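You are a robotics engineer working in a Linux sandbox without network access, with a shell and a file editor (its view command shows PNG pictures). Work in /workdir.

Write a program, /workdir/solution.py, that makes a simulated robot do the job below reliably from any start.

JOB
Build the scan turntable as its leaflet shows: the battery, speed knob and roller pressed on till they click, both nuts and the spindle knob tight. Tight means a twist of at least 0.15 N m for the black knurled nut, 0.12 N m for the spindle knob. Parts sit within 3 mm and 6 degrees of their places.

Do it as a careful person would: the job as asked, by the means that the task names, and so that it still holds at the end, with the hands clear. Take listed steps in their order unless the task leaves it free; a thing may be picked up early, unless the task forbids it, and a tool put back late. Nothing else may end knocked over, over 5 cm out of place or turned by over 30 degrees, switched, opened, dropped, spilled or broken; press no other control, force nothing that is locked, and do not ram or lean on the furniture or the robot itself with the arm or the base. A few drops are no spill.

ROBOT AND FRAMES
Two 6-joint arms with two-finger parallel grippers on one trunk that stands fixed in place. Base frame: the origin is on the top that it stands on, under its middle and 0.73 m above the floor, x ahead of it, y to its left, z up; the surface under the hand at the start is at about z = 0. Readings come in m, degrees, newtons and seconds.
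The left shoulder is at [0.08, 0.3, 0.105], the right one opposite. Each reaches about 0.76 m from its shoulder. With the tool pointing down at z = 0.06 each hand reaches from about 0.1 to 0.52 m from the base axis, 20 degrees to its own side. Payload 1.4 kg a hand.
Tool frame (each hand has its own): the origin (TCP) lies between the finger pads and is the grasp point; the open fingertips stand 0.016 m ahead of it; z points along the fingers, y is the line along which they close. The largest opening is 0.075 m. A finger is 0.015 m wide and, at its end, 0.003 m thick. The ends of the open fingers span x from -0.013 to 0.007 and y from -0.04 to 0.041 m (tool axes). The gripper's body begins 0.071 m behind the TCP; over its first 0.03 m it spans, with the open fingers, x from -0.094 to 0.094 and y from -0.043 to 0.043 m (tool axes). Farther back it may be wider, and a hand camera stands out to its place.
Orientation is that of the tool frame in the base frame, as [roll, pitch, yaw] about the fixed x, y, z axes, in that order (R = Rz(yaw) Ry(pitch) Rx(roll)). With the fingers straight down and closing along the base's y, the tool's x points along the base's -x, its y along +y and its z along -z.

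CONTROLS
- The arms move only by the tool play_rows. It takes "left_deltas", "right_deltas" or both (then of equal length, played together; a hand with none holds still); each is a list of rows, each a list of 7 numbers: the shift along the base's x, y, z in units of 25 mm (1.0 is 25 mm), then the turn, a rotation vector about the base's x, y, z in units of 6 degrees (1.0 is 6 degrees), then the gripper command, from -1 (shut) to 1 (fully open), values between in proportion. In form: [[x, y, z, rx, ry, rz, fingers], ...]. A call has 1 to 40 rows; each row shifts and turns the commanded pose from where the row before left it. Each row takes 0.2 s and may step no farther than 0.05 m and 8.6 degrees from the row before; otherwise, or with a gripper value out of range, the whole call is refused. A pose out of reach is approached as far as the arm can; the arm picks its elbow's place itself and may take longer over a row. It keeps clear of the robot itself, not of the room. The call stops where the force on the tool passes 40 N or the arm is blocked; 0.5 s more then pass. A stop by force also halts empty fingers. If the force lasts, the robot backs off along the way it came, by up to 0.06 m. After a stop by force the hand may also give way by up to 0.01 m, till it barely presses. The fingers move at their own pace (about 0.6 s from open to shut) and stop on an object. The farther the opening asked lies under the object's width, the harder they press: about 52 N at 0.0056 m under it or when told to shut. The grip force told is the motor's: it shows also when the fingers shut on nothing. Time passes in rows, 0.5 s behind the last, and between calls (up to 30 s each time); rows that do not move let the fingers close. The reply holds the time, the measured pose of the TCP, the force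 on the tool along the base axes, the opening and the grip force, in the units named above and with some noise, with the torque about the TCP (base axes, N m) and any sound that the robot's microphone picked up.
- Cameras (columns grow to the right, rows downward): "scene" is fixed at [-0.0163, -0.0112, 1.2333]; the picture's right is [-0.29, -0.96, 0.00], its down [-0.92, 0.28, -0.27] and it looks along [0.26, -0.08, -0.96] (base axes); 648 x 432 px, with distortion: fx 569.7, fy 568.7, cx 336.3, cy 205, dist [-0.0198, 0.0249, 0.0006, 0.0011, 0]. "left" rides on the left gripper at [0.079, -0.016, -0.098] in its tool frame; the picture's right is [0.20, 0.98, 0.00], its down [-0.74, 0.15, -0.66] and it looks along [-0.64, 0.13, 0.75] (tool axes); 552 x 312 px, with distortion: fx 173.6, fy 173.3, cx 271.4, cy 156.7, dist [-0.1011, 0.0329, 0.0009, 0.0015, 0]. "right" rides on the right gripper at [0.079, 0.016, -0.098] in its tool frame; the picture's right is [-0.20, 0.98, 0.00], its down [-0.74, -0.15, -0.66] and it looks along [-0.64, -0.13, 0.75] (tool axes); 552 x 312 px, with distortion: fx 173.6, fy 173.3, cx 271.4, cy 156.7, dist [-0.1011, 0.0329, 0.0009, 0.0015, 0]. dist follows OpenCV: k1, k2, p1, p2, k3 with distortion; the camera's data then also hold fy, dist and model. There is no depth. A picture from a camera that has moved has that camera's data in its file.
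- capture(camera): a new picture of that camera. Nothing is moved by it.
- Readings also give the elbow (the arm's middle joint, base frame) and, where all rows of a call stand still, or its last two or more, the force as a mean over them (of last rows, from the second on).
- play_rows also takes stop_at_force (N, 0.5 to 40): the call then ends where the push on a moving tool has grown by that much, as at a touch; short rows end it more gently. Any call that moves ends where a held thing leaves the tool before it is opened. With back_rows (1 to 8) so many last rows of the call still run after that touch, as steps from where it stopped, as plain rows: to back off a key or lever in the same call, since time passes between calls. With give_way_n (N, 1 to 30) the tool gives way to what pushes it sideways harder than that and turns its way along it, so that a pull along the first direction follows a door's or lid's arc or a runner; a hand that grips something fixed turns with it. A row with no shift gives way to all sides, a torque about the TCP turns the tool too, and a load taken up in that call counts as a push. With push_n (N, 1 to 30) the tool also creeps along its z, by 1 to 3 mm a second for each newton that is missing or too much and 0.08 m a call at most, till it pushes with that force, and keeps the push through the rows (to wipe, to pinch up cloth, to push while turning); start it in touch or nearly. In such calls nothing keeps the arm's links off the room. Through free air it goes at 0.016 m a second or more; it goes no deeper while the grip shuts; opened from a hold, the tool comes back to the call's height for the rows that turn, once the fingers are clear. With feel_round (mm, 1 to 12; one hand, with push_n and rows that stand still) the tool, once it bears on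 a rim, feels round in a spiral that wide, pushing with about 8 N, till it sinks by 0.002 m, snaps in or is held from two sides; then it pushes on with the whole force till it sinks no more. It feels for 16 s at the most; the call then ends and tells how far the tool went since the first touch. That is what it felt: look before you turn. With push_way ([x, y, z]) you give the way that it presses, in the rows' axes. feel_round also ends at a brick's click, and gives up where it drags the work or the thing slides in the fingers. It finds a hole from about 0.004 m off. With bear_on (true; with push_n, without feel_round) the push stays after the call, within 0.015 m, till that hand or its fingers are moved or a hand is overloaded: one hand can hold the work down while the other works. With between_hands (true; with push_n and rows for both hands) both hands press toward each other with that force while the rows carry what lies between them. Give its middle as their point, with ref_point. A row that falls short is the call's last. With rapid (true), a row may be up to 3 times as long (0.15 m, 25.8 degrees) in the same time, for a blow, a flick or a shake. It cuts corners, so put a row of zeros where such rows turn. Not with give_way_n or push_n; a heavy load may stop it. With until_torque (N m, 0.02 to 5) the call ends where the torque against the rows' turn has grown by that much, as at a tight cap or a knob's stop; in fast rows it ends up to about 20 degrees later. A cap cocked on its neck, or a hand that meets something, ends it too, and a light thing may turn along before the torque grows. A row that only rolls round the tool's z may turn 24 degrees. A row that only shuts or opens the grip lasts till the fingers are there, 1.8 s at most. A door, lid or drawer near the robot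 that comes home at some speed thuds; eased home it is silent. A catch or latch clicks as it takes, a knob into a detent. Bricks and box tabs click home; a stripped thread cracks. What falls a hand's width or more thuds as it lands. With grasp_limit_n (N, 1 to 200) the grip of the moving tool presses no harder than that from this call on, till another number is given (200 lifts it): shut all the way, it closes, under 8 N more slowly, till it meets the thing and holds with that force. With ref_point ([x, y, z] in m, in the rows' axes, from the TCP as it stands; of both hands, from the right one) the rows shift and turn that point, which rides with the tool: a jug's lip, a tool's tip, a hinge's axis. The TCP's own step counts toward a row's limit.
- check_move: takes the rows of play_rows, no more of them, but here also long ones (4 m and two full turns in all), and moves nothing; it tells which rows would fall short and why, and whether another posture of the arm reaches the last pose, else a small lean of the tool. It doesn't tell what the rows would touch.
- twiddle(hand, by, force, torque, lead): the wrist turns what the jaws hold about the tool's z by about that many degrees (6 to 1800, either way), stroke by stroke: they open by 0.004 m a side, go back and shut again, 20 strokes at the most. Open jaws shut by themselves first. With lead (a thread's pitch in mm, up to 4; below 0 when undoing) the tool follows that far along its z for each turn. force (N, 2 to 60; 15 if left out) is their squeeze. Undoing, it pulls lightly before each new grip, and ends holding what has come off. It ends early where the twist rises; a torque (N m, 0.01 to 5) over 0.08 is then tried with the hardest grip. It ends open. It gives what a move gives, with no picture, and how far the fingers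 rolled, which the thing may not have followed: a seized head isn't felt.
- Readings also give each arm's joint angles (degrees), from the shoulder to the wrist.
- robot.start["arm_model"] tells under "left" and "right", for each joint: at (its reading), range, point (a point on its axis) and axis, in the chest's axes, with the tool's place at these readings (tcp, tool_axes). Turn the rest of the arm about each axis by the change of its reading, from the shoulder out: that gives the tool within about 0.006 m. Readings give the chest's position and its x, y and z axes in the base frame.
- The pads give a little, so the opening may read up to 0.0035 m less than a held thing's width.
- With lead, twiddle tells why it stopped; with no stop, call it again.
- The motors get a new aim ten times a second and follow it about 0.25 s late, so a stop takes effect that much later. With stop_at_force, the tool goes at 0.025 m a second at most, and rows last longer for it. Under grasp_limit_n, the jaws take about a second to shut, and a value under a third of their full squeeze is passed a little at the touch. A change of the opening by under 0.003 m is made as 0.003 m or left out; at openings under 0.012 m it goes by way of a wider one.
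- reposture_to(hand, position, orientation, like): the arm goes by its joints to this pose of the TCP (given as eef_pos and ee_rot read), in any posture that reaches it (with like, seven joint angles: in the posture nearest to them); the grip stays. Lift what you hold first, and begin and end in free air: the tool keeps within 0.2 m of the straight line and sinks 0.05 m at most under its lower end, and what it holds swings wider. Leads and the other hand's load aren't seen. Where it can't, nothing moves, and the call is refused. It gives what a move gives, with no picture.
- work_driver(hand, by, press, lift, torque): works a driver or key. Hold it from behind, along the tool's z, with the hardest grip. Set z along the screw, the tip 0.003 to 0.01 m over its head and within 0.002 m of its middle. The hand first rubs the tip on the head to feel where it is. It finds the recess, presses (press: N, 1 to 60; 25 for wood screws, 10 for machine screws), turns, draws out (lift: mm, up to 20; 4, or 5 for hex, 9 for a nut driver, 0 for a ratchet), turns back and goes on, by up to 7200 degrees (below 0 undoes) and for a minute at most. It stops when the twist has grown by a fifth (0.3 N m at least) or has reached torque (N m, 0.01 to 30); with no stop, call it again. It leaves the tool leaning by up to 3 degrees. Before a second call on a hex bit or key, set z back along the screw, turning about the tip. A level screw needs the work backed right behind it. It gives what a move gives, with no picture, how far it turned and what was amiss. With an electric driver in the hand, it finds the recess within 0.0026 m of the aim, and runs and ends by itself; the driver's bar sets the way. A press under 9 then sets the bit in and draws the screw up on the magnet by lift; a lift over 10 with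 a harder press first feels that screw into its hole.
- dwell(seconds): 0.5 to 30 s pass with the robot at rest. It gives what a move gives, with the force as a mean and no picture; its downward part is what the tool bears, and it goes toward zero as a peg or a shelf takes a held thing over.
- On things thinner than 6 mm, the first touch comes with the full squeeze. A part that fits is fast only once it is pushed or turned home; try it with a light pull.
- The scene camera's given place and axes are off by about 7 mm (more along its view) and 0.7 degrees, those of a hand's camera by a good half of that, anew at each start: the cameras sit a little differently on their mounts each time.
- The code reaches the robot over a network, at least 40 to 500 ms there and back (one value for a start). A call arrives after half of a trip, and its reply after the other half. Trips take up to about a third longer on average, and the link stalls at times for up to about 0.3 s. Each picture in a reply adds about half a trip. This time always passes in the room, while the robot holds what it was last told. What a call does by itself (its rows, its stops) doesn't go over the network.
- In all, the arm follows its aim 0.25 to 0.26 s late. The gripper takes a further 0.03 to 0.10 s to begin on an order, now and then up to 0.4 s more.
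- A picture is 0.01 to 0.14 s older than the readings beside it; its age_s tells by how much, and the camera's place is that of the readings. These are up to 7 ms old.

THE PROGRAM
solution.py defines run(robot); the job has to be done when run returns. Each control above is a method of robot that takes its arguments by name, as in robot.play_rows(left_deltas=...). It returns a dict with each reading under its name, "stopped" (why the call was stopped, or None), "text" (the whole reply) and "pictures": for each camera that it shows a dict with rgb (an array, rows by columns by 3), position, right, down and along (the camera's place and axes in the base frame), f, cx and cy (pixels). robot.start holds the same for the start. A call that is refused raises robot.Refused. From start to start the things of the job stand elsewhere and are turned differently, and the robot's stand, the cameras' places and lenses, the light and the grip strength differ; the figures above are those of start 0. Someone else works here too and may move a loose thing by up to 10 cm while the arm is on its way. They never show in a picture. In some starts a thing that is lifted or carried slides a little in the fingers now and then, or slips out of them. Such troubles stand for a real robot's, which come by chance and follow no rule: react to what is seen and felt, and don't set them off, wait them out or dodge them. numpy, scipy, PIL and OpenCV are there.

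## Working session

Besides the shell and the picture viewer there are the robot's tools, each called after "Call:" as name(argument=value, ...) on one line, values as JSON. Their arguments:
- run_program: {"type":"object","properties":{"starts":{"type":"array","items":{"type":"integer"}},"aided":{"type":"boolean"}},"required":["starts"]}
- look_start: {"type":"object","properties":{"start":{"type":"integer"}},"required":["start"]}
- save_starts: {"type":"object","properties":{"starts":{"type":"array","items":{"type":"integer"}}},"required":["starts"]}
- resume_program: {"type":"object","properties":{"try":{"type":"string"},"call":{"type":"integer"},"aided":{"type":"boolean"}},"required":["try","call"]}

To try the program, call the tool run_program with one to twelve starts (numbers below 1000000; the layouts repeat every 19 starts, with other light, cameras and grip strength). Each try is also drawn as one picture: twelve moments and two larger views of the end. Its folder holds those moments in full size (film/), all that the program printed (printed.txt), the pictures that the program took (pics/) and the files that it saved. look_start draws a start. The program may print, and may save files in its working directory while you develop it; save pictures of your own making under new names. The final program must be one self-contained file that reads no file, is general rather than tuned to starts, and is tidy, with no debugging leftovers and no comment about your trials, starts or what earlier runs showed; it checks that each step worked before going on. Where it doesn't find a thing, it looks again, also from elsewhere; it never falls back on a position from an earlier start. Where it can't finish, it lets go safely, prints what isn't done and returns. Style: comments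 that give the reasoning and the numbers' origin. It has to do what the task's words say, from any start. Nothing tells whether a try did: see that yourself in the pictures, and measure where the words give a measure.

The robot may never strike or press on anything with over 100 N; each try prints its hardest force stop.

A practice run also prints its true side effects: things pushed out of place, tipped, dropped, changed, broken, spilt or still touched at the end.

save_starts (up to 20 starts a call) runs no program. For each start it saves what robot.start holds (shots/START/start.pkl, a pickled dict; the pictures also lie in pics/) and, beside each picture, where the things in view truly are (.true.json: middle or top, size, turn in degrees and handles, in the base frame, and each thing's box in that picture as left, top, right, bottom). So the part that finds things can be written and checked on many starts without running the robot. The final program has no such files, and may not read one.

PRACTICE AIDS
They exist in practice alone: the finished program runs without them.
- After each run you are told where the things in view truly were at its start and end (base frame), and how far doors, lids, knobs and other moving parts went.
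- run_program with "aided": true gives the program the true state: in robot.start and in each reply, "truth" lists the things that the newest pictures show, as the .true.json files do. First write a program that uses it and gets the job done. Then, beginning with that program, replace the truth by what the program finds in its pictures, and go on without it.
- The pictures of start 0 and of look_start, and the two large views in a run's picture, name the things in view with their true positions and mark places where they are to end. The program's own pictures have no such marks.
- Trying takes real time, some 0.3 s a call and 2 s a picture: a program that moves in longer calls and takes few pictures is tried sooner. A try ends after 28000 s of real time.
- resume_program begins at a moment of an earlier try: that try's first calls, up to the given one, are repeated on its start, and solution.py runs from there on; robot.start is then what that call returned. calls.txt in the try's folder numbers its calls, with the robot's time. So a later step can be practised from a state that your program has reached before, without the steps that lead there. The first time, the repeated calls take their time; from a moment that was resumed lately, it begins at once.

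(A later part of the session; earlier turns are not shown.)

```bash
cd /workdir/dev; cat src/f_arm.py src/e_kin.py
```

```text
# ---------------------------------------------------------------------------
# Driving an arm.
# ---------------------------------------------------------------------------

WIDEST = 0.075
PINCH = np.array([1, 0, 11]) * MM  # The middle of the pads' ends, 5 mm behind the fingertips.
# Friction keeps each joint this far behind its command (measured by reversing small steps).
SLACK = np.radians([0.25, 0.6, 0.5, 0.55, 0.43, 0.38])
# N m per radian that a joint is held off its command (from the readings while pressing on the base).
STIFFNESS = np.array([80, 80, 80, 10, 10, 10])
# Swung outward and raised, an arm is out of the other's way and of the scene camera's view.
PARKED = np.radians([-70, -10, 75, 80, 90, 0])
LINK_RADIUS = 0.04
ROW_UNITS = np.repeat([25 * MM, 6 * DEG], 3)
ROW_GRAIN = np.repeat([0.1 * MM, 0.01 * DEG], 3)  # The robot rounds each row so; unheeded, that adds up to centimetres.
# With the elbow bent less than this, the hand strays centimetres from its readings unless the elbow moves slowly.
STRAIGHT = 42 * DEG
OUT_OF_REACH = 'out of reach'


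class Arm:
    """Joint angles are those that the motors read.  `motors` turns them into the poses in which the
    robot reads and is commanded, `link` into true poses, as calibration has found them."""

    def __init__(self, robot, side):
        self.robot, self.side = robot, side
        self.link = self.motors = Linkage(robot.start['arm_model'][side], np.array(robot.start['chest position']))
        self.sounds = ''         # All that has been heard since this was last emptied.
        self.read(robot.start)
        self.mount = self.told_mount = inverse(self.tool) @ View(robot.start['pictures'][side]).told
        self.take_stand()
        self.bias = np.zeros(6)  # What it takes beyond the slack to bring the joints to their goal.
        self.span = WIDEST       # The opening that is asked for.

    def take_stand(self):
        """At first and after each stop, the robot's command is where the arm stands."""
        self.command = self.motors.forward(self.joints)  # The rows only ever shift it.
        self.aim = self.joints   # The same as motor angles.
        self.goal = self.joints  # What the joints should read by now.
        self.lag = np.zeros(6)   # The way in which each joint last moved.

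    def read(self, reply):
        value = lambda name: np.array(reply[f'{self.side}_{name}'], float)
        self.joints = np.radians(value('joint angles'))[JOINTS]
        self.sharpen(pose(value('eef_pos'), Rotation.from_euler('xyz', value('ee_rot'), degrees=True).as_matrix()))
        self.force, self.torque, self.opening = value('wrist_force'), value('ft_torque'), float(value('opening'))
        self.sounds += str(reply.get('heard') or '')

    def sharpen(self, told):
        """The joint angles are rounded more coarsely than the tool's pose."""
        finer = self.motors.inverse(told)
        if np.all(np.abs(finer - self.joints) < 10 * DEG):
            self.joints = finer

    @property
    def tool(self):
        return self.link.forward(self.joints)

    @property
    def sent(self):
        """Where the tool was last sent."""
        return self.link.forward(self.goal)

    @property
    def held_up(self):
        """How far the tool stands above where it was sent: a measure of how hard it presses."""
        return self.tool[2, 3] - self.sent[2, 3]

    def pieces(self, with_hand):
        """Convex pieces that cover the arm, with the plate that it stands on."""
        tool, points, _ = self.link.frames(self.joints)
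        foot, ball = points[0] * [1, 1, 0], Ball(1.4 * LINK_RADIUS / MM, 0, 'dark').surface(0.02)
        ends = [*points[1:5 if with_hand else 4]]
        links = [np.vstack([a + ball, b + ball]) for a, b in zip(ends, ends[1:])]
        hand = [carry(tool, piece) for piece in hand_pieces(self.opening)]
        return [foot + block((-40, 40), (-104, 104), (0, 4))] + links + hand * with_hand

    def reaches(self, joints, margin=3 * DEG):
        return self.link.room(joints) > margin

    def bend(self, joints):
        """The elbow's angle, as it reads or as the true pose of the tool needs it, whichever is less."""
        return np.minimum(joints, np.nan_to_num(self.motors.inverse(self.link.forward(joints))))[..., 2]

    def course(self, aims, pace):
        """Motor angles for the rows that lead through these aims, `pace` times as long as they may be.
        A fast move ends softly, or the arm would swing in the next picture."""
        course = [self.aim]
        for aim in aims:
            ends = self.motors.forward(np.linspace(course[-1], aim, 9))
            steps = 8 * gap(ends[1:], ends[:-1])
            count = max(length(steps[:, :3]).max() / 0.046, length(steps[:, 3:]).max() / (8.2 * DEG),
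                        np.abs(aim - course[-1]).max() / (9 * DEG)) / pace
            course += list(np.linspace(course[-1], aim, max(1, int(np.ceil(count))) + 1)[1:])
        counts = 1 + np.abs(np.diff(np.minimum(self.bend(np.array(course)), STRAIGHT))) // (1.5 * DEG)
        course[1:] = [aim for a, b, count in zip(course, course[1:], counts) for aim in np.linspace(a, b, int(count) + 1)[1:]]
        while np.abs(course[-1] - course[-2])[:4].max() > 2 * DEG:
            course.insert(-1, (course[-2] + course[-1]) / 2)
        return np.array(course[1:])

    def rows(self, course, span):
        """A row for each of these motor angles, and the command after them."""
        rows, command = [], self.command
        for tool in self.motors.forward(course):
            step = np.round(gap(tool, command) / ROW_GRAIN) * ROW_GRAIN
            command = nudged(command, step)
            rows.append([*map(float, step / ROW_UNITS), 2 * span / WIDEST - 1])
        return rows, command

    def admits(self, joints, span, margin=10 * MM):
        """Asks the robot whether it would let the hand come down into this posture, and this far to
        each side on the way, or finds that too near its body."""
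        sides = margin * np.array([[1, 0, 0], [0, 1, 0], [-1, 0, 0], [0, -1, 0]])
        stages = [self.lifted(joints, height) for height in (0.12, 0.08, 0.05, 0)]
        near = self.link.inverse(shifted(self.link.forward(np.array(stages))[:, None], sides)).reshape(-1, 6)
        course = np.vstack([np.linspace(self.aim, stages[0], 18)[1:], near[self.reaches(near) & (near[:, 2] > 20 * DEG)]])
        return 'fall short' not in self.robot.check_move(**{f'{self.side}_deltas': self.rows(course, span)[0]})['text']

    def drive(self, aims, pace, **options):
        """Gives why the robot stopped short of the last of these motor angles, or None."""
        rows, command = self.rows(self.course(aims, pace), self.span)
        for first in range(0, len(rows), 40):
            reply = self.robot.play_rows(**{f'{self.side}_deltas': rows[first:first + 40]}, **options)
            self.read(reply)
            if reply['stopped'] or OUT_OF_REACH in reply['text']:
                self.take_stand()
                return reply['stopped'] or OUT_OF_REACH
        self.command, self.aim = command, aims[-1]
        return None

    def attempt(self, path, pace=0.3, **options):
        """Moves through these joint angles, commanding each joint ahead by its slack.  Gives why
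        the robot stopped short, or None."""
        path, aims = np.atleast_2d(path), []
        if not np.all(self.reaches(path, -3 * DEG)):
            raise Setback(f'the {self.side} arm cannot reach there')
        for goal in path:
            self.lag = np.where(np.abs(goal - self.goal) > 0.06 * DEG, np.sign(goal - self.goal), self.lag)
            self.goal = goal
            aims.append(np.clip(goal + self.bias + SLACK * self.lag, self.motors.low + 0.3 * DEG, self.motors.high - 0.3 * DEG))
        return self.drive(aims, pace, **options)

    def follow(self, path, pace=0.3):
        way = np.vstack([self.goal, path])
        stop = self.attempt(path, pace)
        if stop == OUT_OF_REACH:  # Too near the robot's body, where only the way back is sure to be free.
            self.attempt(way[np.argmin(from_line(self.joints[None], way[:-1], way[1:]))::-1], pace)
        if stop:
            raise Setback(stop)

    def slide(self, *tools, step=8 * MM, pace=0.3):
        """Moves the tool in straight lines through these poses, by at most `step` a row.  At the end
        of the arm's reach, the way is cut short where it would stretch the elbow."""
        way = [self.sent]
        for tool in tools:
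            run = gap(tool, way[-1])
            count = 1 + int(max(length(run[:3]), 0.1 * length(run[3:])) / step)
            way += list(nudged(way[-1], np.linspace(0, 1, count + 1)[1:, None] * run))
        path = self.link.inverse(np.array(way[1:]))
        self.follow(np.vstack([path[:-1][path[:-1, 2] > 15 * DEG], path[-1]]), pace)

    def rise(self, height):
        """Goes straight up from where the tool stands, as far as the arm can."""
        path = self.link.inverse(raised(self.tool, np.linspace(0, height, 2 + int(height / (8 * MM)))))
        path = path[np.logical_and.accumulate(self.reaches(path, 0) & (path[:, 2] > 15 * DEG))]
        stop = len(path) and self.attempt(path)
        if stop and stop != OUT_OF_REACH:
            raise Setback(stop)

    def pressing(self, joints, point, force):
        """The goals with which these postures press straight down on a point that the tool bears on.  A
        goal straight below it would also push sideways, as the wrist is so much softer than the arm."""
        goals = joints - force * self.link.jacobian(joints, point[None])[..., 2, :] / STIFFNESS
        return np.clip(goals, self.link.low + 2 * DEG, self.link.high - 2 * DEG)

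    def push(self, point, force):
        self.follow([self.pressing(self.joints, point, force)] * 3, 0.2)

    def softness(self, point):
        """How far below a point that the tool sticks on the command must lie, for each newton."""
        rates = self.link.jacobian(self.joints, point[None])[:3]
        return 1 / np.linalg.inv(rates / STIFFNESS @ rates.T)[2, 2]

    def relax(self):
        """Takes the pressure off what the tool bears on."""
        self.goal, self.lag = self.joints, np.zeros(6)
        self.follow(self.goal)

    def set_fingers(self, span):
        self.span = float(np.clip(span, 0, WIDEST))
        self.follow(self.goal)

    def learn(self):
        """In free air, takes what the joints lack of their goal into the bias.  Each move scatters by
        0.2 degrees in every joint, so misses of that size count only half; friction explains 1.6 at most."""
        miss = self.goal - self.joints
        self.bias = np.clip(self.bias + miss - 0.5 * np.clip(miss, -0.4 * DEG, 0.4 * DEG), -1.6 * DEG, 1.6 * DEG)

    def dip(self, tool, drop):
        """Lowers the tool into a pose from `drop` above it.  Friction makes small corrections jump; but after
        a little swing to the side every joint comes the same way each time, so that the miss repeats."""
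        over = raised(tool, max(drop, self.sent[2, 3] - tool[2, 3]))
        side = 2 * MM * self.link.frames(self.joints)[2][1]
        self.slide(raised(self.sent, over[2, 3] - self.sent[2, 3]), shifted(over, side), over, tool, step=6 * MM)

    def land(self, tool, drift):
        """Dips the open fingers till they are in this pose, allowing for the `drift` so far.  Gives the new drift."""
        for _ in range(4):
            self.dip(shifted(tool, -drift), 10 * MM)
            miss = (self.tool - tool)[:3] @ np.r_[PINCH, 1]
            drift = np.clip(drift + 0.7 * miss, -10 * MM, 10 * MM)
            note('land', miss=miss, drift=drift, bend=self.bend(self.joints))  # DEV
            if length(miss[:2]) < 1.5 * MM and abs(miss[2]) < 2 * MM:
                break
        return drift

    def look(self):
        """A picture from the hand, with the fingers masked."""
        for _ in range(3):  # A picture is older than its readings, so the arm must have come to rest.
            before, view = self.tool, View(self.robot.capture(camera=self.side)['pictures'][self.side])
            self.sharpen(view.told @ inverse(self.told_mount))
            if length(gap(self.tool, before)[:3]) < 2 * MM:
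                break
        view.arm, view.joints, view.pose = self, self.joints, self.tool @ self.mount
        for piece in hand_pieces(self.opening):
            view.blank(carry(self.tool, piece), 3)
        return view

    def clearances(self, terrain, joints, opening, load=np.zeros((0, 3))):
        """For each of a stack of postures, the room around each of the balls that fill the hand
        (its tips first) and the arm's links, and around the points of a load."""
        tool, points, _ = self.link.frames(joints)
        hand = np.vstack([finger_balls(opening), body_balls(self.mount[:3, 3]), np.c_[load, np.zeros(len(load))]])
        middles = carry(tool, hand[:, :3])
        # The robot halts a hand 30 to 70 mm from the middle of its own upper arm, so room there counts half.
        own = (np.minimum(from_line(middles, points[..., 1, :], points[..., 2, :]),
                          from_line(middles, points[..., 1, :], points[..., 0, :] * [1, 1, 0])) - hand[:, 3] - 0.025) / 2
        shares = [(1, 0.7)] + [(2, share) for share in np.linspace(0, 1, 6)] + [(3, 1)]
        links = np.stack([points[..., i, :] * (1 - s) + points[..., i + 1, :] * s for i, s in shares], -2)
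        return np.concatenate([np.minimum(terrain.distance(middles) - hand[:, 3], own),
                               terrain.distance(links) - LINK_RADIUS], -1)

    def lifted(self, joints, height, radius=0.0):
        """The posture with the TCP above at this height, and at least this far from the shoulder's axis.  Where
        the arm is too short for that the tool leans outward; where the wrist would bend too far it moves outward."""
        tool = self.link.forward(joints)
        away = (tool[:3, 3] - self.link.points[0]) * [1, 1, 0]
        if tool[2, 3] >= height and length(away) >= radius:
            return joints
        leans, shifts = (axis.reshape(-1, 1) for axis in np.meshgrid(np.arange(0, 76, 3) * DEG, np.arange(0, 0.1, 0.015)))
        tops = [*tool[:2, 3], max(height, tool[2, 3])] + (shifts + max(0.0, radius - length(away))) * unit(away)
        options = self.link.inverse(pose(tops, turn(-leans * self.link.frames(joints)[2][1]) @ tool[:3, :3]))
        options = options[np.argsort((leans / (12 * DEG) + shifts / 0.015)[:, 0])]
        options = options[self.reaches(options, 2 * DEG)]
        options = options[self.bend(options) > STRAIGHT - 4 * DEG] if len(options) else options
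        return options[0] if len(options) else joints

    def route(self, terrain, goal, load=np.zeros((0, 3)), floor=0.0, margin=0.018):
        """Joint angles of a clear way to a goal: up to `floor` at least, out from the shoulder, across and down, as
        low as will do.  Near its ends a way may be as tight as they are.  Gives the way and how much room it lacks."""
        best, heights = None, np.r_[floor, np.arange(max(floor, 0.03) + 0.02, 0.28, 0.03)]
        # A hand that swings within 14 cm of the shoulder's axis may meet the arm; a retry gets another radius.
        for height, radius in itertools.product(heights, (RANDOM.uniform(0.15, 0.19), 0.0)):
            sides = []
            for end in self.goal, goal:
                low = self.link.forward(end)[2, 3]
                side = [end] + [self.lifted(end, z) for z in np.arange(height, low + 0.005, -0.03)[::-1]]
                sides.append(side + [self.lifted(side[-1], 0, radius)])
            way = np.array(sides[0] + sides[1][::-1])
            fine = np.vstack([np.linspace(a, b, 2 + int(np.abs(b - a).max() / (1.5 * DEG))) for a, b in zip(way, way[1:])])
            clear = self.clearances(terrain, fine, self.span or self.opening, load)
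            points = self.link.forward(fine)[:, :3, 3]
            needed = np.min([clear[i] - 2 * MM + 0.2 * length(points - points[i])[:, None] for i in (0, -1)], 0)
            lack = (np.minimum(needed, margin) - clear).max()
            if best is None or lack < best[1] - MM:
                best = way[1:], lack
            if lack <= 2 * MM:
                break
        return best

    def vantages(self, terrain, target, distances, margin, slants=(20,)):
        """Clear postures in which the camera sees a point from these distances, `slants` degrees off
        the tool's z (at 39 the fingers are in the way).  Gives them and the cameras' poses."""
        grid = np.meshgrid(np.arange(0, 360, 15), np.arange(-20, 61, 10), (-20, 0, 20), slants, distances)
        yaw, tilt, bank, slant, distance = (axis.ravel() for axis in grid)
        rotation = about(2, yaw * DEG) @ about(1, -tilt * DEG) @ about(0, bank * DEG) @ TOOL_DOWN
        sight = distance[:, None] * np.c_[-np.sin(slant * DEG), 0 * slant, np.cos(slant * DEG)] + self.mount[:3, 3]
        joints = self.link.inverse(pose(target - (rotation @ sight[..., None])[..., 0], rotation))
        joints = joints[self.reaches(joints, 6 * DEG)]
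        if len(joints):
            joints = joints[(self.clearances(terrain, joints, WIDEST).min(1) > margin) & (self.bend(joints) > STRAIGHT + 5 * DEG)]
        return joints, self.link.forward(joints) @ self.mount if len(joints) else np.zeros((0, 4, 4))


# ---------------------------------------------------------------------------
# An arm's geometry.
# ---------------------------------------------------------------------------

JOINTS = [0, 1, 3, 4, 5, 6]  # The readings' third joint is a fixed dummy.
TOOL_DOWN = np.diag([-1.0, 1.0, -1.0])


class Linkage:
    """Joint angles to tool pose and back.  The arm swings about an upright axis, pitches about
    three parallel ones, and ends in two wrist axes that cross, so there is a closed form."""

    def __init__(self, model, chest):
        self.stand, self.zero = np.eye(4), np.radians(model['at'])[JOINTS]
        self.low, self.high = np.radians(model['range'])[JOINTS].T
        self.points = np.array(model['point'])[JOINTS] + chest
        self.axes = unit(np.array(model['axis'])[JOINTS])
        left, _, right = np.linalg.svd(np.array(model['tool_axes']).T)
        self.tool = pose(np.add(model['tcp'], chest), left @ right)
        # Restate it all for the posture in which the arm points ahead and the tool straight down.
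        square = self.zero * [0, 1, 1, 1, 0, 0] + [0, 0, 0, 0, np.pi / 2, 0]
        pointing = self.forward(square)[:3, 2]
        square[3] += np.arctan2(pointing[0], -pointing[2])
        self.tool, self.points, axes = self.frames(square)
        self.zero, self.axes = square, np.round(axes)
        self.points[:, 1] = self.points[0, 1]
        self.points[4] = self.points[5] = [*self.points[5, :2], self.points[4, 2]]

    def amended(self, offsets, stand, longer):
        """The same arm with offsets in its joints, standing elsewhere, and with its tool shifted."""
        out = copy.copy(self)
        out.zero, out.stand, out.tool = self.zero - offsets, stand, self.tool @ pose(longer)
        return out

    def frames(self, q):
        """The tool's pose, and a point on and the direction of each joint's axis."""
        spins = turn((q - self.zero)[..., None] * self.axes)
        t, points, axes = self.stand, [], []
        for i, (point, axis) in enumerate(zip(self.points, self.axes)):
            t = t @ pose(point - spins[..., i, :, :] @ point, spins[..., i, :, :])
            points.append(carry(t, point[None])[..., 0, :])
            axes.append(t[..., :3, :3] @ axis)
        return t @ self.tool, np.stack(points, -2), np.stack(axes, -2)

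    def forward(self, q):
        return self.frames(q)[0]

    def jacobian(self, q, point=None):
        """Step of the tool (about the TCP or a given point) for each joint's turn."""
        tool, points, axes = self.frames(q)
        point = tool[..., None, :3, 3] if point is None else point
        return np.swapaxes(np.concatenate([np.cross(axes, point - points), axes], -1), -1, -2)

    def inverse(self, tool):
        """Joint angles with the elbow up; not a number where the arm is too short."""
        motion = inverse(self.stand) @ tool @ inverse(self.tool)
        wrist = carry(motion, self.points[4:5])[..., 0, :] - self.points[0] * [1, 1, 0]
        swing = np.arctan2(wrist[..., 1], wrist[..., 0])
        rest = about(2, -swing) @ motion[..., :3, :3]  # = Ry(pitch) Rx(tip) Rz(roll)
        pitch = np.arctan2(rest[..., 0, 2], rest[..., 2, 2])
        tip = -np.arcsin(np.clip(rest[..., 1, 2], -1, 1))
        roll = np.arctan2(rest[..., 1, 0], rest[..., 1, 1])
        # In the arm's plane a point is x - iz, so that a pitch multiplies it by exp(i pitch).
        shoulder, elbow, fist, cross = (p[0] - 1j * p[2] for p in self.points[1:5])
        upper, fore = elbow - shoulder, fist - elbow
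        goal = (self.points[0, 0] + length(wrist[..., :2]) - 1j * wrist[..., 2]
                - (cross - fist) * np.exp(1j * pitch) - shoulder)
        cosine = (np.abs(goal) ** 2 - abs(upper) ** 2 - abs(fore) ** 2) / (2 * abs(upper) * abs(fore))
        bend = np.arccos(np.where(np.abs(cosine) < 1, cosine, np.nan)) - np.angle(fore / upper)
        with np.errstate(invalid='ignore'):
            lift = np.angle(goal / (upper + fore * np.exp(1j * bend)))
        turns = np.stack([swing, lift, bend, pitch - lift - bend, tip, roll], -1)
        return self.zero + turns * self.axes.sum(1)

    def room(self, q):
        """Angle to the nearest end of a joint's range."""
        return np.nan_to_num(np.minimum(q - self.low, self.high - q).min(-1), nan=-1)


# A finger's cross-sections in the tool frame, from its tip back, as measured in the hand camera's
# pictures (mm): z; far and near x; inner and outer y, counted from the gripping face.
FINGER = np.array([[14, -3.5, 6.8, 0, 2.7], [9, -8.6, 7.6, 0.1, 3.2], [-3, -19.3, 7.6, 0.3, 5.2],
                   [-16, -29.1, 8.4, 0.6, 7.2], [-37, -46.8, 9, 1.6, 15.4], [-57, -57, 8.8, 1.8, 23.6],
                   [-87, -62, 9, 2, 26]]) * MM


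def finger_corners(side, opening):
    """Corners of the sections of the finger on the -y or +y side."""
    return np.array([[[x, side * (opening / 2 + y), s[0]] for x in s[1:3] for y in s[3:5]] for s in FINGER])


class FingerOutline:
    """The dark fingers' outline as their own camera sees it; it can be fitted like a shape."""

    def __init__(self, opening):
        self.rows = []
        for side in -1, 1:
            corners = finger_corners(side, opening)
            line = np.vstack([corners[5::-1, 3], corners[:1, 2], corners[:5, 0]])
            self.rows += [line_edge(a, b, side, 2 * MM) for a, b in zip(line, line[1:])]

    def edges(self, eye):
        return np.vstack(self.rows)


def block(*ranges):
    """Corners of a box, from its ranges of x, y and z in mm."""
    return np.array(list(itertools.product(*ranges))) * MM


def hand_pieces(opening):
    """Convex pieces of the gripper, as points in the tool frame."""
    pieces = [block((-94, 14), (-48, 48), (-101, -66)), block((-80, -8), (-36, 36), (-200, -101))]
    for side in (-1, 1):
        corners = finger_corners(side, opening)
        pieces += [corners[i:i + 2].reshape(-1, 3) for i in range(len(corners) - 1)]
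    return pieces


def finger_balls(opening):
    """Balls (x, y, z, radius in the tool frame) that fill the fingers, from the tips back."""
    balls = []
    for z in np.array([14.7, 11, 7, 2, -3, -9, -15, -22, -30, -39, -49, -60, -74]) * MM:
        far, near, inner, outer = (np.interp(-z, -FINGER[:, 0], column) for column in FINGER.T[1:])
        radius = max(outer - inner, 2.6 * MM) / 2
        for x in np.linspace(far + radius, near - radius, 5):
            balls += [[x, side * (opening / 2 + inner + radius), z, radius] for side in (-1, 1)]
    # On the far side, out of the camera's sight, their roots slope up to the body (felt on the spindle's top).
    balls += [[x * MM, side * (opening / 2 + 13 * MM), (x / 2 - 25) * MM, 11 * MM] for x in (-60, -70, -80) for side in (-1, 1)]
    return np.array(balls)


def body_balls(camera):
    """The same for the gripper's body, the wrist, and the camera on its stalk."""
    balls = [[x, y, -84, 19] for x in np.linspace(-76, -4, 5) for y in (-30, -10, 10, 30)]
    balls += [[-44, 0, z, 38] for z in (-125, -160)] + [[x, 0, -108, 13] for x in (25, 45)]
    return np.vstack([np.array(balls) * MM, [*(camera + np.array([4, 0, -5]) * MM), 21 * MM]])


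class Terrain:
    """Heights of what stands on the table, for telling how far points are from all of it."""
    CELL = 2 * MM
    CORNER, CELLS = np.array([-0.2, -0.9]), np.array([550, 900])
    RANGES = np.array([0, 1, 2, 3, 4, 6, 8, 11, 14, 18, 23, 29, 36, 46])  # In cells.

    def __init__(self, pieces):
        """Each convex piece counts as solid from its highest point down."""
        heights = np.zeros(self.CELLS, np.float32)
        for piece in sorted(pieces, key=lambda points: points[:, 2].max()):
            cv2.fillConvexPoly(heights, cv2.convexHull(self.cells(piece)[:, ::-1].copy()), float(piece[:, 2].max()))
        layers = [heights]
        for step in np.diff(self.RANGES):
            layers.append(cv2.dilate(layers[-1], cv2.getStructuringElement(cv2.MORPH_ELLIPSE, (2 * step + 1,) * 2)))
        self.highest = np.stack(layers, -1)  # The highest top within each range.
        self.beside = (np.r_[0, (self.RANGES[1:] + self.RANGES[:-1]) / 2] * self.CELL).astype(np.float32)

    def cells(self, points):
        return np.clip((points[..., :2] - self.CORNER) / self.CELL + 0.5, 0, self.CELLS - 1).astype(np.int32)

    def distance(self, points):
        """Distance of each point from the nearest thing or the table, up to 82 mm."""
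        cells = self.cells(points)
        over = np.maximum(points[..., 2:].astype(np.float32) - self.highest[cells[..., 0], cells[..., 1]], 0)
        return np.minimum(np.sqrt((over * over + self.beside ** 2).min(-1)), self.beside[-1])

    def is_bare(self, point, radius):
        """Whether nothing stands within this radius of a point on the table."""
        return self.highest[(*self.cells(point), np.searchsorted(self.beside, min(radius, self.beside[-1])))] == 0
```

```bash
cd /workdir/dev; cat src/h_table.py src/g_calib.py
```

```text
# ---------------------------------------------------------------------------
# What is known of the table.
# ---------------------------------------------------------------------------

MAST = Shape([Cylinder(radius, 0, top, 'dark') for radius, top in ((54, 15), (40, 70), (26, 150))], pitch=9)
LEAFLET = Shape([Box((306, 433), 0, 3, 'white', sign=-1)], pitch=6)
LEANING = pose(0 * UP, about(1, -59 * DEG)) @ pose([0.153, 0, 0])  # A leaflet, from the middle of its foot.
SMALL_PARTS = [kind for kind in KINDS if kind.radius < 0.017]  # From above they look much alike.
SURE = 1.0  # A sighting is worth more than this once a hand's camera has made out its edges.


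def find_base(scan, shape):
    """The pose of the base (of this shape, with what is fitted to it), if the view shows it.  Only its
    rings and pins tell one end from the other: 0.76 or more of the edges match, against under 0.5."""
    ahead = lambda p: (p[..., 0] > 0.1) & (p[..., 0] < 0.65) & (np.abs(p[..., 1]) < 0.55)
    doubt = spread([4 * MM, 4 * MM, 8 * MM], [0.7 * DEG, 0.7 * DEG, 4 * DEG])
    fits = [search_fit(scan.view, shape, seen.pose @ standing(0, 0, half), doubt) for half in (0, np.pi)
            for seen in likeliest(scan.search(BASE, standing(0, 0, np.arange(0, 180, 10) * DEG), ahead, 128, 0.25))[:3]]
    best = max(fits, key=lambda fit: fit.match, default=None)
    note('find_base', fits=[(f.match, f.pose) for f in fits])  # DEV
    return levelled(best.pose) if best and best.match > 0.55 else None


def find_leaflets(view, base):
    """The room that the leaflets and their stands take, in strips: ours is behind the base, the neighbour's to its left."""
    strips, guess = [], standing(base[0, 3] + 0.14, base[1, 3])
    for doubt in spread([0.03, 0.05, MM], [0.1 * DEG, DEG, 2 * DEG]), spread([4 * MM, 0.04, MM], [0.1 * DEG, DEG, DEG]):
        fit = max((search_fit(view, LEAFLET, guess @ LEANING, doubt) for _ in range(3)), key=lambda f: f.match)
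        # One that is not made out is given more room.
        place, spare = (fit.pose, 6) if fit.match > 0.5 else (guess @ LEANING, 30)
        strips += [carry(place, block((x, x + 10), (-216 - spare, 216 + spare), (-3, spare))) for x in range(-153, 153, 10)]
        guess = place @ inverse(LEANING) @ pose([0, 0.67, 0])
    return [np.vstack([strip, strip * [1, 1, 0]]) for strip in strips]


def find_rack(scan, base):
    """The wooden rack's outline, as a flat piece; it is 15 mm thick."""
    rows, columns = np.nonzero(ndimage.binary_opening(length((scan.tones - TONES['wood']) * TONE_WEIGHTS) < 0.55, iterations=2))
    points = scan.view.on_plane(np.c_[columns, rows], 15 * MM) if len(rows) else np.zeros((0, 3))
    points = points[(np.abs(points[:, 0] - 0.35) < 0.3) & (np.abs(points[:, 1] - base[1, 3]) < 0.45)]
    if len(points) < 100:
        return []
    points = points[length(points - np.median(points, 0)) < 0.11]
    corners = cv2.boxPoints(cv2.minAreaRect(points[:, :2].astype(np.float32)))
    return [np.array([[*corner, z] for corner in corners for z in (0, 15 * MM)])]


class Table:
    """The base's pose, what is fitted to it (in its frame), the loose things, and what stands fixed."""

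    def __init__(self, arms):
        self.arms, self.base = arms, None
        self.fitted, self.loose = [Thing(BASE, np.eye(4))], []
        self.fixtures, self.rack, self.clutter = MAST.pieces, [], []
        self.overview = None  # The scan of the scene camera's last picture.
        self.mistakes = []    # Sightings that a closer look did not bear out.

    @property
    def build(self):
        return Thing(Assembly(self.fitted), self.base)

    def chart(self, view):
        """Finds the fixtures in a picture of the scene camera.  The wall is where the mat ends."""
        self.fixtures = MAST.pieces + find_leaflets(view, self.base)
        scan = self.scan(view)
        wall = view.on_plane(np.argwhere(ndimage.binary_opening(scan.mat, iterations=4))[::20, ::-1])[:, 0].max()
        self.fixtures.append(block((max(wall, self.base[0, 3] + 0.25) / MM, 900), (-900, 900), (0, 600)))
        self.rack = find_rack(scan, self.base)

    def scan(self, view, with_build=False):
        """A scan in which the robot and the fixtures are left out, and mostly the build and the rack too."""
        robot = [piece for arm in self.arms for piece in arm.pieces(arm is not view.arm)]
        return Scan(view, self.fixtures + robot + ([] if with_build else self.build.pieces + self.rack))

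    def terrain(self, arm, extra=(), without=None):
        """All that is in this arm's way, with the other arm as a column where it is parked.  Beyond
        our share of the table the neighbour's things are not told apart."""
        y = 300 if arm.side == 'right' else -300
        others = [block((10, 110), (y - 50, y + 50), (0, 450)), block((150, 700), (self.base[1, 3] / MM + 560, 900), (0, 90))]
        things = [piece for thing in [self.build] + self.loose if thing is not without for piece in thing.pieces]
        return Terrain(self.fixtures + self.rack + self.clutter + things + others + list(extra))

    def is_ours(self, points):
        return (points[..., 0] > 0.02) & (points[..., 0] < 0.72) & (np.abs(points[..., 1] - self.base[1, 3]) < 0.56)

    def needed(self, kind):
        return sum(step.kind is kind for step in STEPS) - sum(thing.shape is kind for thing in self.fitted)

    def foreign(self, place):
        """A malus for what lies well beyond the yellow line, 0.35 m left of the base, where the neighbour's things are."""
        return 4 * np.clip(place[1, 3] - self.base[1, 3] - 0.38, 0, 0.1)

    def trusts(self, thing):
        """Some of the neighbour's small things pass for ours even from close by, with a worth of up to 1.46."""
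        return thing.worth > (1.55 if thing.shape in SMALL_PARTS and self.foreign(thing.pose) else 0.6)

    def parts(self, kind):
        """The loose things that are taken for the parts of this kind, the likeliest first."""
        alike = [thing for thing in self.loose if thing.shape is kind and thing.worth > 0.2]
        return sorted(alike, key=lambda thing: (not self.trusts(thing), -thing.worth))[:self.needed(kind)]

    def take_in(self, scan, wanted):
        """Where `wanted` holds, forgets the things that are gone and searches by colour for the kinds
        that are not yet accounted for.  Gives the new sightings."""
        self.loose = [thing for thing in self.loose if not (wanted(thing.pose[:3, 3]) and scan.lacks(thing))]
        kinds = [kind for kind in KINDS if self.needed(kind)
                 > sum(part.worth > SURE and self.trusts(part) for part in self.parts(kind))]
        new = []
        for seen in likeliest([seen for kind in kinds for seen in scan.search(kind, kind.upright, wanted)]):
            mistaken = sum(old.shape is seen.shape and overlap(old, seen) for old in self.mistakes)
            seen.worth = max(0.01, seen.quality - 0.3 * mistaken - self.foreign(seen.pose))
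            rivals = [thing for thing in self.loose if overlap(thing, seen)]
            if all(thing.worth < seen.worth for thing in rivals) and not overlap(seen, Thing(BASE, self.base)):
                self.loose = [thing for thing in self.loose if thing not in rivals] + [seen]
                new.append(seen)
        return new

    def take_stock(self, view):
        """Brings all that is loose up to date from a picture of the scene camera."""
        self.overview = self.scan(view)
        self.take_in(self.overview, self.is_ours)
        self.clutter = [piece for piece in self.overview.strangers(self.loose) if self.is_ours(piece.mean(0))]
        note('stock', cam=view.pose, loose=[(t.shape, t.pose, t.worth) for t in self.loose], clutter=[c.mean(0) for c in self.clutter])  # DEV

    def identify(self, whole, scan, thing):
        """Tells by its edges and colours in a hand's picture what a thing is, and just where.  The right kind has
        0.6 to 0.95 of its edges matched.  Those against the build or a leaflet count only if too few others show."""
        others, options = self.around(thing), []
        plain = lambda view: len(view.edge_marks(thing.shape, thing.pose, others)[0]) > 0.5 * len(thing.edges(view.eye))
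        if not (view := next(filter(plain, (scan.view, whole)), None)):
            return
        if astray(thing.pose):  # Its colours have been weighed already.
            fit = search_fit(view, thing.shape, thing.pose, thing.doubt + spread(1.5 * MM, 2 * DEG), others)
            note('ident2', kind=thing.shape, match=fit.match, pose=fit.pose, guess=thing.pose, cam=view.pose, tool=view.arm.tool, w=view.arm.opening)  # DEV
            return self.confirm(thing, thing.shape, fit, fit.match > 0.42)
        for kind in SMALL_PARTS if thing.shape in SMALL_PARTS else [thing.shape]:
            doubt = spread(np.array([5, 5, 0.8]) * MM, np.array([0.3, 0.3, 0.01 if kind.period == 15 else 9]) * DEG)
            guess = levelled(thing.pose)
            # Prints and shadows have edges too, so the place that the colours suggest is tried as well.
            fits = [search_fit(view, kind, guess, doubt, others)]
            fits += [Fit(view, kind, guess, doubt, others, start=seen.pose) for seen in scan.match(kind, guess, 12)]
            for fit in fits:
                colour = max([-0.5] + [seen.quality for seen in scan.match(kind, fit.pose, 2)])
                options.append((fit.match + colour + 0.1 * (kind is thing.shape), kind, fit))
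        score, kind, fit = max(options, key=lambda option: option[0])
        note('ident', was=thing.shape, worth=thing.worth, kind=kind, score=score, match=fit.match, pose=fit.pose, guess=thing.pose, cam=view.pose, tool=view.arm.tool, w=view.arm.opening)  # DEV
        self.confirm(thing, kind, fit, min(fit.match, score - 0.15) > 0.58)

    def confirm(self, thing, kind, fit, holds):
        """Takes a thing to be of this kind and where this fit has it, or else to be a mistake."""
        if holds:
            thing.shape, thing.pose, thing.doubt = kind, fit.pose, fit.doubt
            thing.worth = SURE + fit.match - self.foreign(fit.pose)
            self.loose = [other for other in self.loose if other is thing or not overlap(other, thing)]
            self.clutter = [piece for piece in self.clutter if length(piece.mean(0) - fit.pose[:3, 3]) > kind.radius + 0.02]
        else:
            thing.worth = 0.0
            self.mistakes.append(copy.copy(thing))

    def examine(self, view, centre):
        """Brings the things around a point up to date from a hand's picture: colours propose, edges confirm."""
        scan = self.scan(view)
        wanted = lambda points: (length(points[..., :2] - centre[:2]) < 0.12) & self.is_ours(points)
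        for thing in [thing for thing in self.loose if wanted(thing.pose[:3, 3])]:
            self.identify(view, scan, thing)
        for thing in self.take_in(scan, wanted):
            self.identify(view, scan, thing)

    def disbelieve(self, parts):
        """Forgets these sightings, so that the parts are searched for and looked at anew."""
        self.mistakes += parts
        self.loose = [thing for thing in self.loose if thing not in parts]

    def blind_spots(self):
        """The points of the table at which the overview shows neither the mat nor a known thing, amid most others first."""
        view, terrain = self.overview.view, self.terrain(self.arms[0])
        points = np.array([[x, self.base[1, 3] + y, 0] for x in np.arange(0.06, 0.57, 0.03) for y in np.arange(-0.42, 0.43, 0.03)])
        mat = sample(grown(self.overview.mat, 4).astype(np.uint8), view.project(points))
        points = points[~(view.shows(view.project(points)) & (mat > 0)) & [terrain.is_bare(point, 0.02) for point in points]]
        return sorted(points, key=lambda point: -np.sum(length(points - point) < 0.08))

    def hiding_places(self, kind):
        """Where to look for a part till one is found: at all that has not been made out, and where the
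        overview is blind.  Only then will one do that lies near the neighbour's things; else look all over."""
        unsure = [thing for thing in self.parts(kind) + self.loose if thing.worth < SURE]
        near = [thing.pose[:3, 3] for thing in unsure if not self.trusts(thing)] + [piece.mean(0) for piece in self.clutter]
        near += self.blind_spots() + [piece.mean(0) for piece in self.rack] + [thing.pose[:3, 3] for thing in unsure]
        grid = [np.array([x, self.base[1, 3] + y, 0]) for x in (0.08, 0.22, 0.36, 0.5) for y in np.arange(-0.45, 0.5, 0.15)]
        visited = []
        for places, will_do in (([place for place in near if not self.foreign(pose(place))], self.trusts),
                                (near + grid, lambda part: part.worth > 0.6)):
            for place in places:
                if any(map(will_do, self.parts(kind))):
                    return
                if all(length((place - other)[:2]) > 0.09 for other in visited):
                    visited.append(place)
                    yield place * [1, 1, 0]

    def solids(self, things):
        """The convex pieces of the build, the rack and these things, with their colours."""
        things = [Thing(thing.shape, self.base @ thing.pose) for thing in self.fitted] + things
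        return [(piece, solid.colour) for thing in things for piece, solid in zip(thing.pieces, thing.shape.solids)] + [
            (piece, 'wood') for piece in self.rack]

    def leads(self, kind, signs, count):
        """The points on the table or the build about which the scene camera shows most signs of a part, the plainest first."""
        view, build = self.overview.view, Terrain(self.build.pieces + self.rack)
        outline = cv2.convexHull(np.argwhere(ndimage.binary_opening(self.overview.mat, iterations=4))[:, ::-1].astype(np.int32))
        blur = 0.6 * max(kind.radius, kind.height / 2) * view.focus[0] / view.eye[2]
        signs = cv2.GaussianBlur(np.maximum(signs, 0) * cv2.fillConvexPoly(0 * signs, outline, 1), (0, 0), blur)
        pixels = np.argwhere((signs == cv2.dilate(signs, np.ones((15, 15)))) & (signs > 0.01))[:, ::-1]
        leads, heights = [], np.arange(0.1, -MM, -0.5 * MM)
        for pixel in sorted(pixels, key=lambda pixel: -signs[pixel[1], pixel[0]]):
            ray = np.linspace(view.on_plane(pixel, heights[0]), view.on_plane(pixel, heights[-1]), len(heights))
            leads.append(ray[np.argmax(build.distance(ray) == 0)])
        return [lead for lead in leads if self.is_ours(lead) and not self.foreign(pose(lead))][:count]

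    def bare_spots(self, terrain, kind, near):
        """Spots between the robot and the leaflet where a part can stand well clear of all else, nearest first."""
        spots = [np.array([x, y, 0]) for x in np.arange(0.18, 0.47, 0.035) for y in np.arange(-0.42, 0.3, 0.035)]
        spots = [spot for spot in spots if spot[1] < self.base[1, 3] + 0.3 and terrain.is_bare(spot, kind.radius + 0.018)
                 and all(length((spot - arm.link.points[0])[:2]) > 0.17 for arm in self.arms)
                 and self.overview.is_bare(Thing(kind, pose(spot)), 0.9)]
        return sorted(spots, key=lambda spot: length(spot - near))

    def around(self, part):
        """The things that may hide some of a part."""
        return [self.build] + [other for other in self.loose if other is not part
                               and length(other.pose[:3, 3] - part.pose[:3, 3]) < other.shape.radius + 0.1]

    def host(self, step):
        return next(thing for thing in self.fitted if thing.shape is (step.host or BASE))

    def place(self, step, turn=0.0):
        """Pose of the step's part in the base's frame, once it is fitted."""
        return levelled(self.host(step).pose @ standing(*step.at, turn), step.seat)

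    def sight_base(self, view, step, part):
        """The base's pose as this view shows it, with `part` in front; brings the step's host up to date.
        This pose shares the calibration's errors with all else in the view, so they drop out."""
        build = self.build
        away = self.base[:3, 3] - view.eye
        fit = Fit(view, build.shape, self.base, spread(1.5 * MM, 0.4 * DEG, arm=away), [part])
        if fit.count < 100:  # So little of it tells nothing.
            return self.base
        if fit.match < 0.6:  # The base may have been pushed.
            doubt = spread(1 * MM, 0.3 * DEG, arm=away) + spread([6 * MM, 6 * MM, 0], [0, 0, 3 * DEG])
            fit = max(fit, search_fit(view, build.shape, self.base, doubt, [part]), key=lambda f: f.match)
        note('base', cam=view.pose, tool=view.arm.tool, w=view.arm.opening, pose=fit.pose, match=fit.match, count=fit.count, fitted=[(t.shape, t.pose) for t in self.fitted], part=(part.shape, part.pose))  # DEV
        if fit.match < (0.35 if length(gap(fit.pose, self.base)[:3]) < 5 * MM else 0.65):
            raise Setback('the base is not where it was')
        self.base = levelled(fit.pose)
        if step.host:
            self.sight_host(view, step, part, fit.pose)
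        return fit.pose

    def sight_host(self, view, step, part, base):
        """A host has some play in its seat; the platter turns at a touch, with the pegs that are on it."""
        host = self.host(step)
        riders = [thing for thing in self.fitted if thing.shape in (step.host, step.kind)]
        rig, guess = Assembly(Thing(t.shape, inverse(host.pose) @ t.pose) for t in riders), base @ host.pose
        others = [part] + [Thing(t.shape, base @ t.pose) for t in self.fitted if t not in riders]
        turns = np.arange(-15, 16, 3) if step.host is PLATTER else np.zeros(1)
        doubt = spread([0.4 * MM, 0.4 * MM, 0.2 * MM], np.array([0.1, 0.1, 1 + turns.std()]) * DEG)
        seen = max((Fit(view, rig, guess, doubt, others, start=start) for start in guess @ standing(0, 0, turns * DEG)),
                   key=lambda fit: fit.match)
        if seen.match > 0.45:
            change = levelled(inverse(base) @ seen.pose, host.pose[2, 3]) @ inverse(host.pose)
            for thing in riders:
                thing.pose = change @ thing.pose


# ---------------------------------------------------------------------------
# Calibration.  The readings are off by fixed joint offsets of some degrees, and the cameras by
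# their mounts.  Pictures of the fingers, and of the base from different postures, tell both.
# ---------------------------------------------------------------------------

# Expected sizes of an arm's errors: joint offsets (6), the TCP's shift at the start (3), the lean
# of the arm's stand (2), the tool's shift on the wrist (3), the camera's shift and turn (6).
ARM_ERRORS = np.r_[np.radians([0.7, 0.7, 0.8, 3.5, 3, 3]), np.array([4, 4, 8]) * MM, [0.5 * DEG] * 2,
                   np.array([1, 1, 3]) * MM, [4 * MM] * 3, [0.4 * DEG] * 3]
# What such a calibration leaves over (play and sag), as a step of the camera.
CAMERA_SCATTER = spread(0.5 * MM, 0.15 * DEG)
FINGER_SCATTER = spread(0.3 * MM, 0.4 * DEG)


class Calibration:
    """Unknowns: the errors of each arm, then x, y and yaw of the base, counted from a first guess.
    A sighting is of the base from some joint angles, or (with no angles) of the arm's own fingers."""

    def __init__(self, arms, base):
        self.arms, self.guess = list(arms), base
        self.scales = np.r_[np.tile(ARM_ERRORS, len(self.arms)), 0.015, 0.015, 2 * DEG]
        self.values, self.info = np.zeros(len(self.scales)), np.eye(len(self.scales))
        self.sightings = []

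    def amended(self, arm, values):
        """The arm's true linkage and camera mount."""
        errors = (values * self.scales)[..., self.arms.index(arm) * len(ARM_ERRORS):]
        offsets, shift, lean, longer, mount, _ = np.split(errors, [6, 9, 11, 14, 20], -1)
        # The offsets turn the tool by degrees, yet where it starts it is only mm off.
        stand = pose(shift - offsets @ arm.motors.jacobian(arm.motors.zero)[:3].T, turn(lean @ np.eye(2, 3)))
        return arm.motors.amended(offsets, stand, longer), nudged(arm.told_mount, mount)

    def base(self, values=None):
        x, y, yaw = np.moveaxis((self.values if values is None else values)[..., -3:] * self.scales[-3:], -1, 0)
        return standing(self.guess[0, 3] + x, self.guess[1, 3] + y, yaw_of(self.guess) + yaw)

    def expected(self, arm, joints):
        """What is sighted, in the camera's frame; how each unknown moves it there; and its scatter."""
        values = self.values + 1e-4 * np.eye(len(self.values) + 1, len(self.values), -1)
        link, mount = self.amended(arm, values)
        seen = inverse(mount) if joints is None else inverse(link.forward(joints) @ mount) @ self.base(values)
        far = lever(seen[0, :3, 3])
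        return seen[0], gap(seen[1:], seen[0]).T / 1e-4, FINGER_SCATTER if joints is None else far @ CAMERA_SCATTER @ far.T

    def gain(self, arm, joints):
        """How much a picture of the base from this posture would add to what is known."""
        _, rates, scatter = self.expected(arm, joints)
        return np.linalg.slogdet(self.info + rates.T @ np.linalg.solve(3 * scatter, rates))[1]

    def sight(self, view, shape, joints):
        """Fits a shape where this view should show it, working in the camera's frame."""
        view = copy.copy(view)
        view.pose, view.blind = np.eye(4), view.blind * (joints is not None)
        seen, rates, scatter = self.expected(view.arm, joints)
        return search_fit(view, shape, seen, rates @ np.linalg.solve(self.info, rates.T) + 4 * scatter)

    def add(self, arm, joints, fit):
        self.sightings.append((arm, joints, fit.pose, np.linalg.inv(fit.info + np.eye(6))))
        for _ in range(5):
            self.info, pull = np.eye(len(self.values)), -self.values
            for arm, joints, measured, doubt in self.sightings:
                seen, rates, scatter = self.expected(arm, joints)
                miss, weight = gap(measured, seen), np.linalg.inv(doubt + scatter)
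                weight /= 1 + min(miss @ weight @ miss / 25, 20)  # One that disagrees with the rest counts less.
                self.info, pull = self.info + rates.T @ weight @ rates, pull + rates.T @ weight @ miss
            self.values = self.values + np.linalg.solve(self.info, pull)
        for arm in self.arms:
            arm.link, arm.mount = self.amended(arm, self.values)

    def learn(self, view):
        """Takes in what a hand's picture shows of the fingers and the base; tells if it shows the base."""
        # A right fit has 0.7 to 0.95 of its marks on edges, a wrong one under 0.5.
        for shape, joints in (FingerOutline(view.arm.opening), None), (BASE, view.joints):
            fit = self.sight(view, shape, joints)
            if fit.match > 0.6:
                self.add(view.arm, joints, fit)
        return fit.match > 0.6
```

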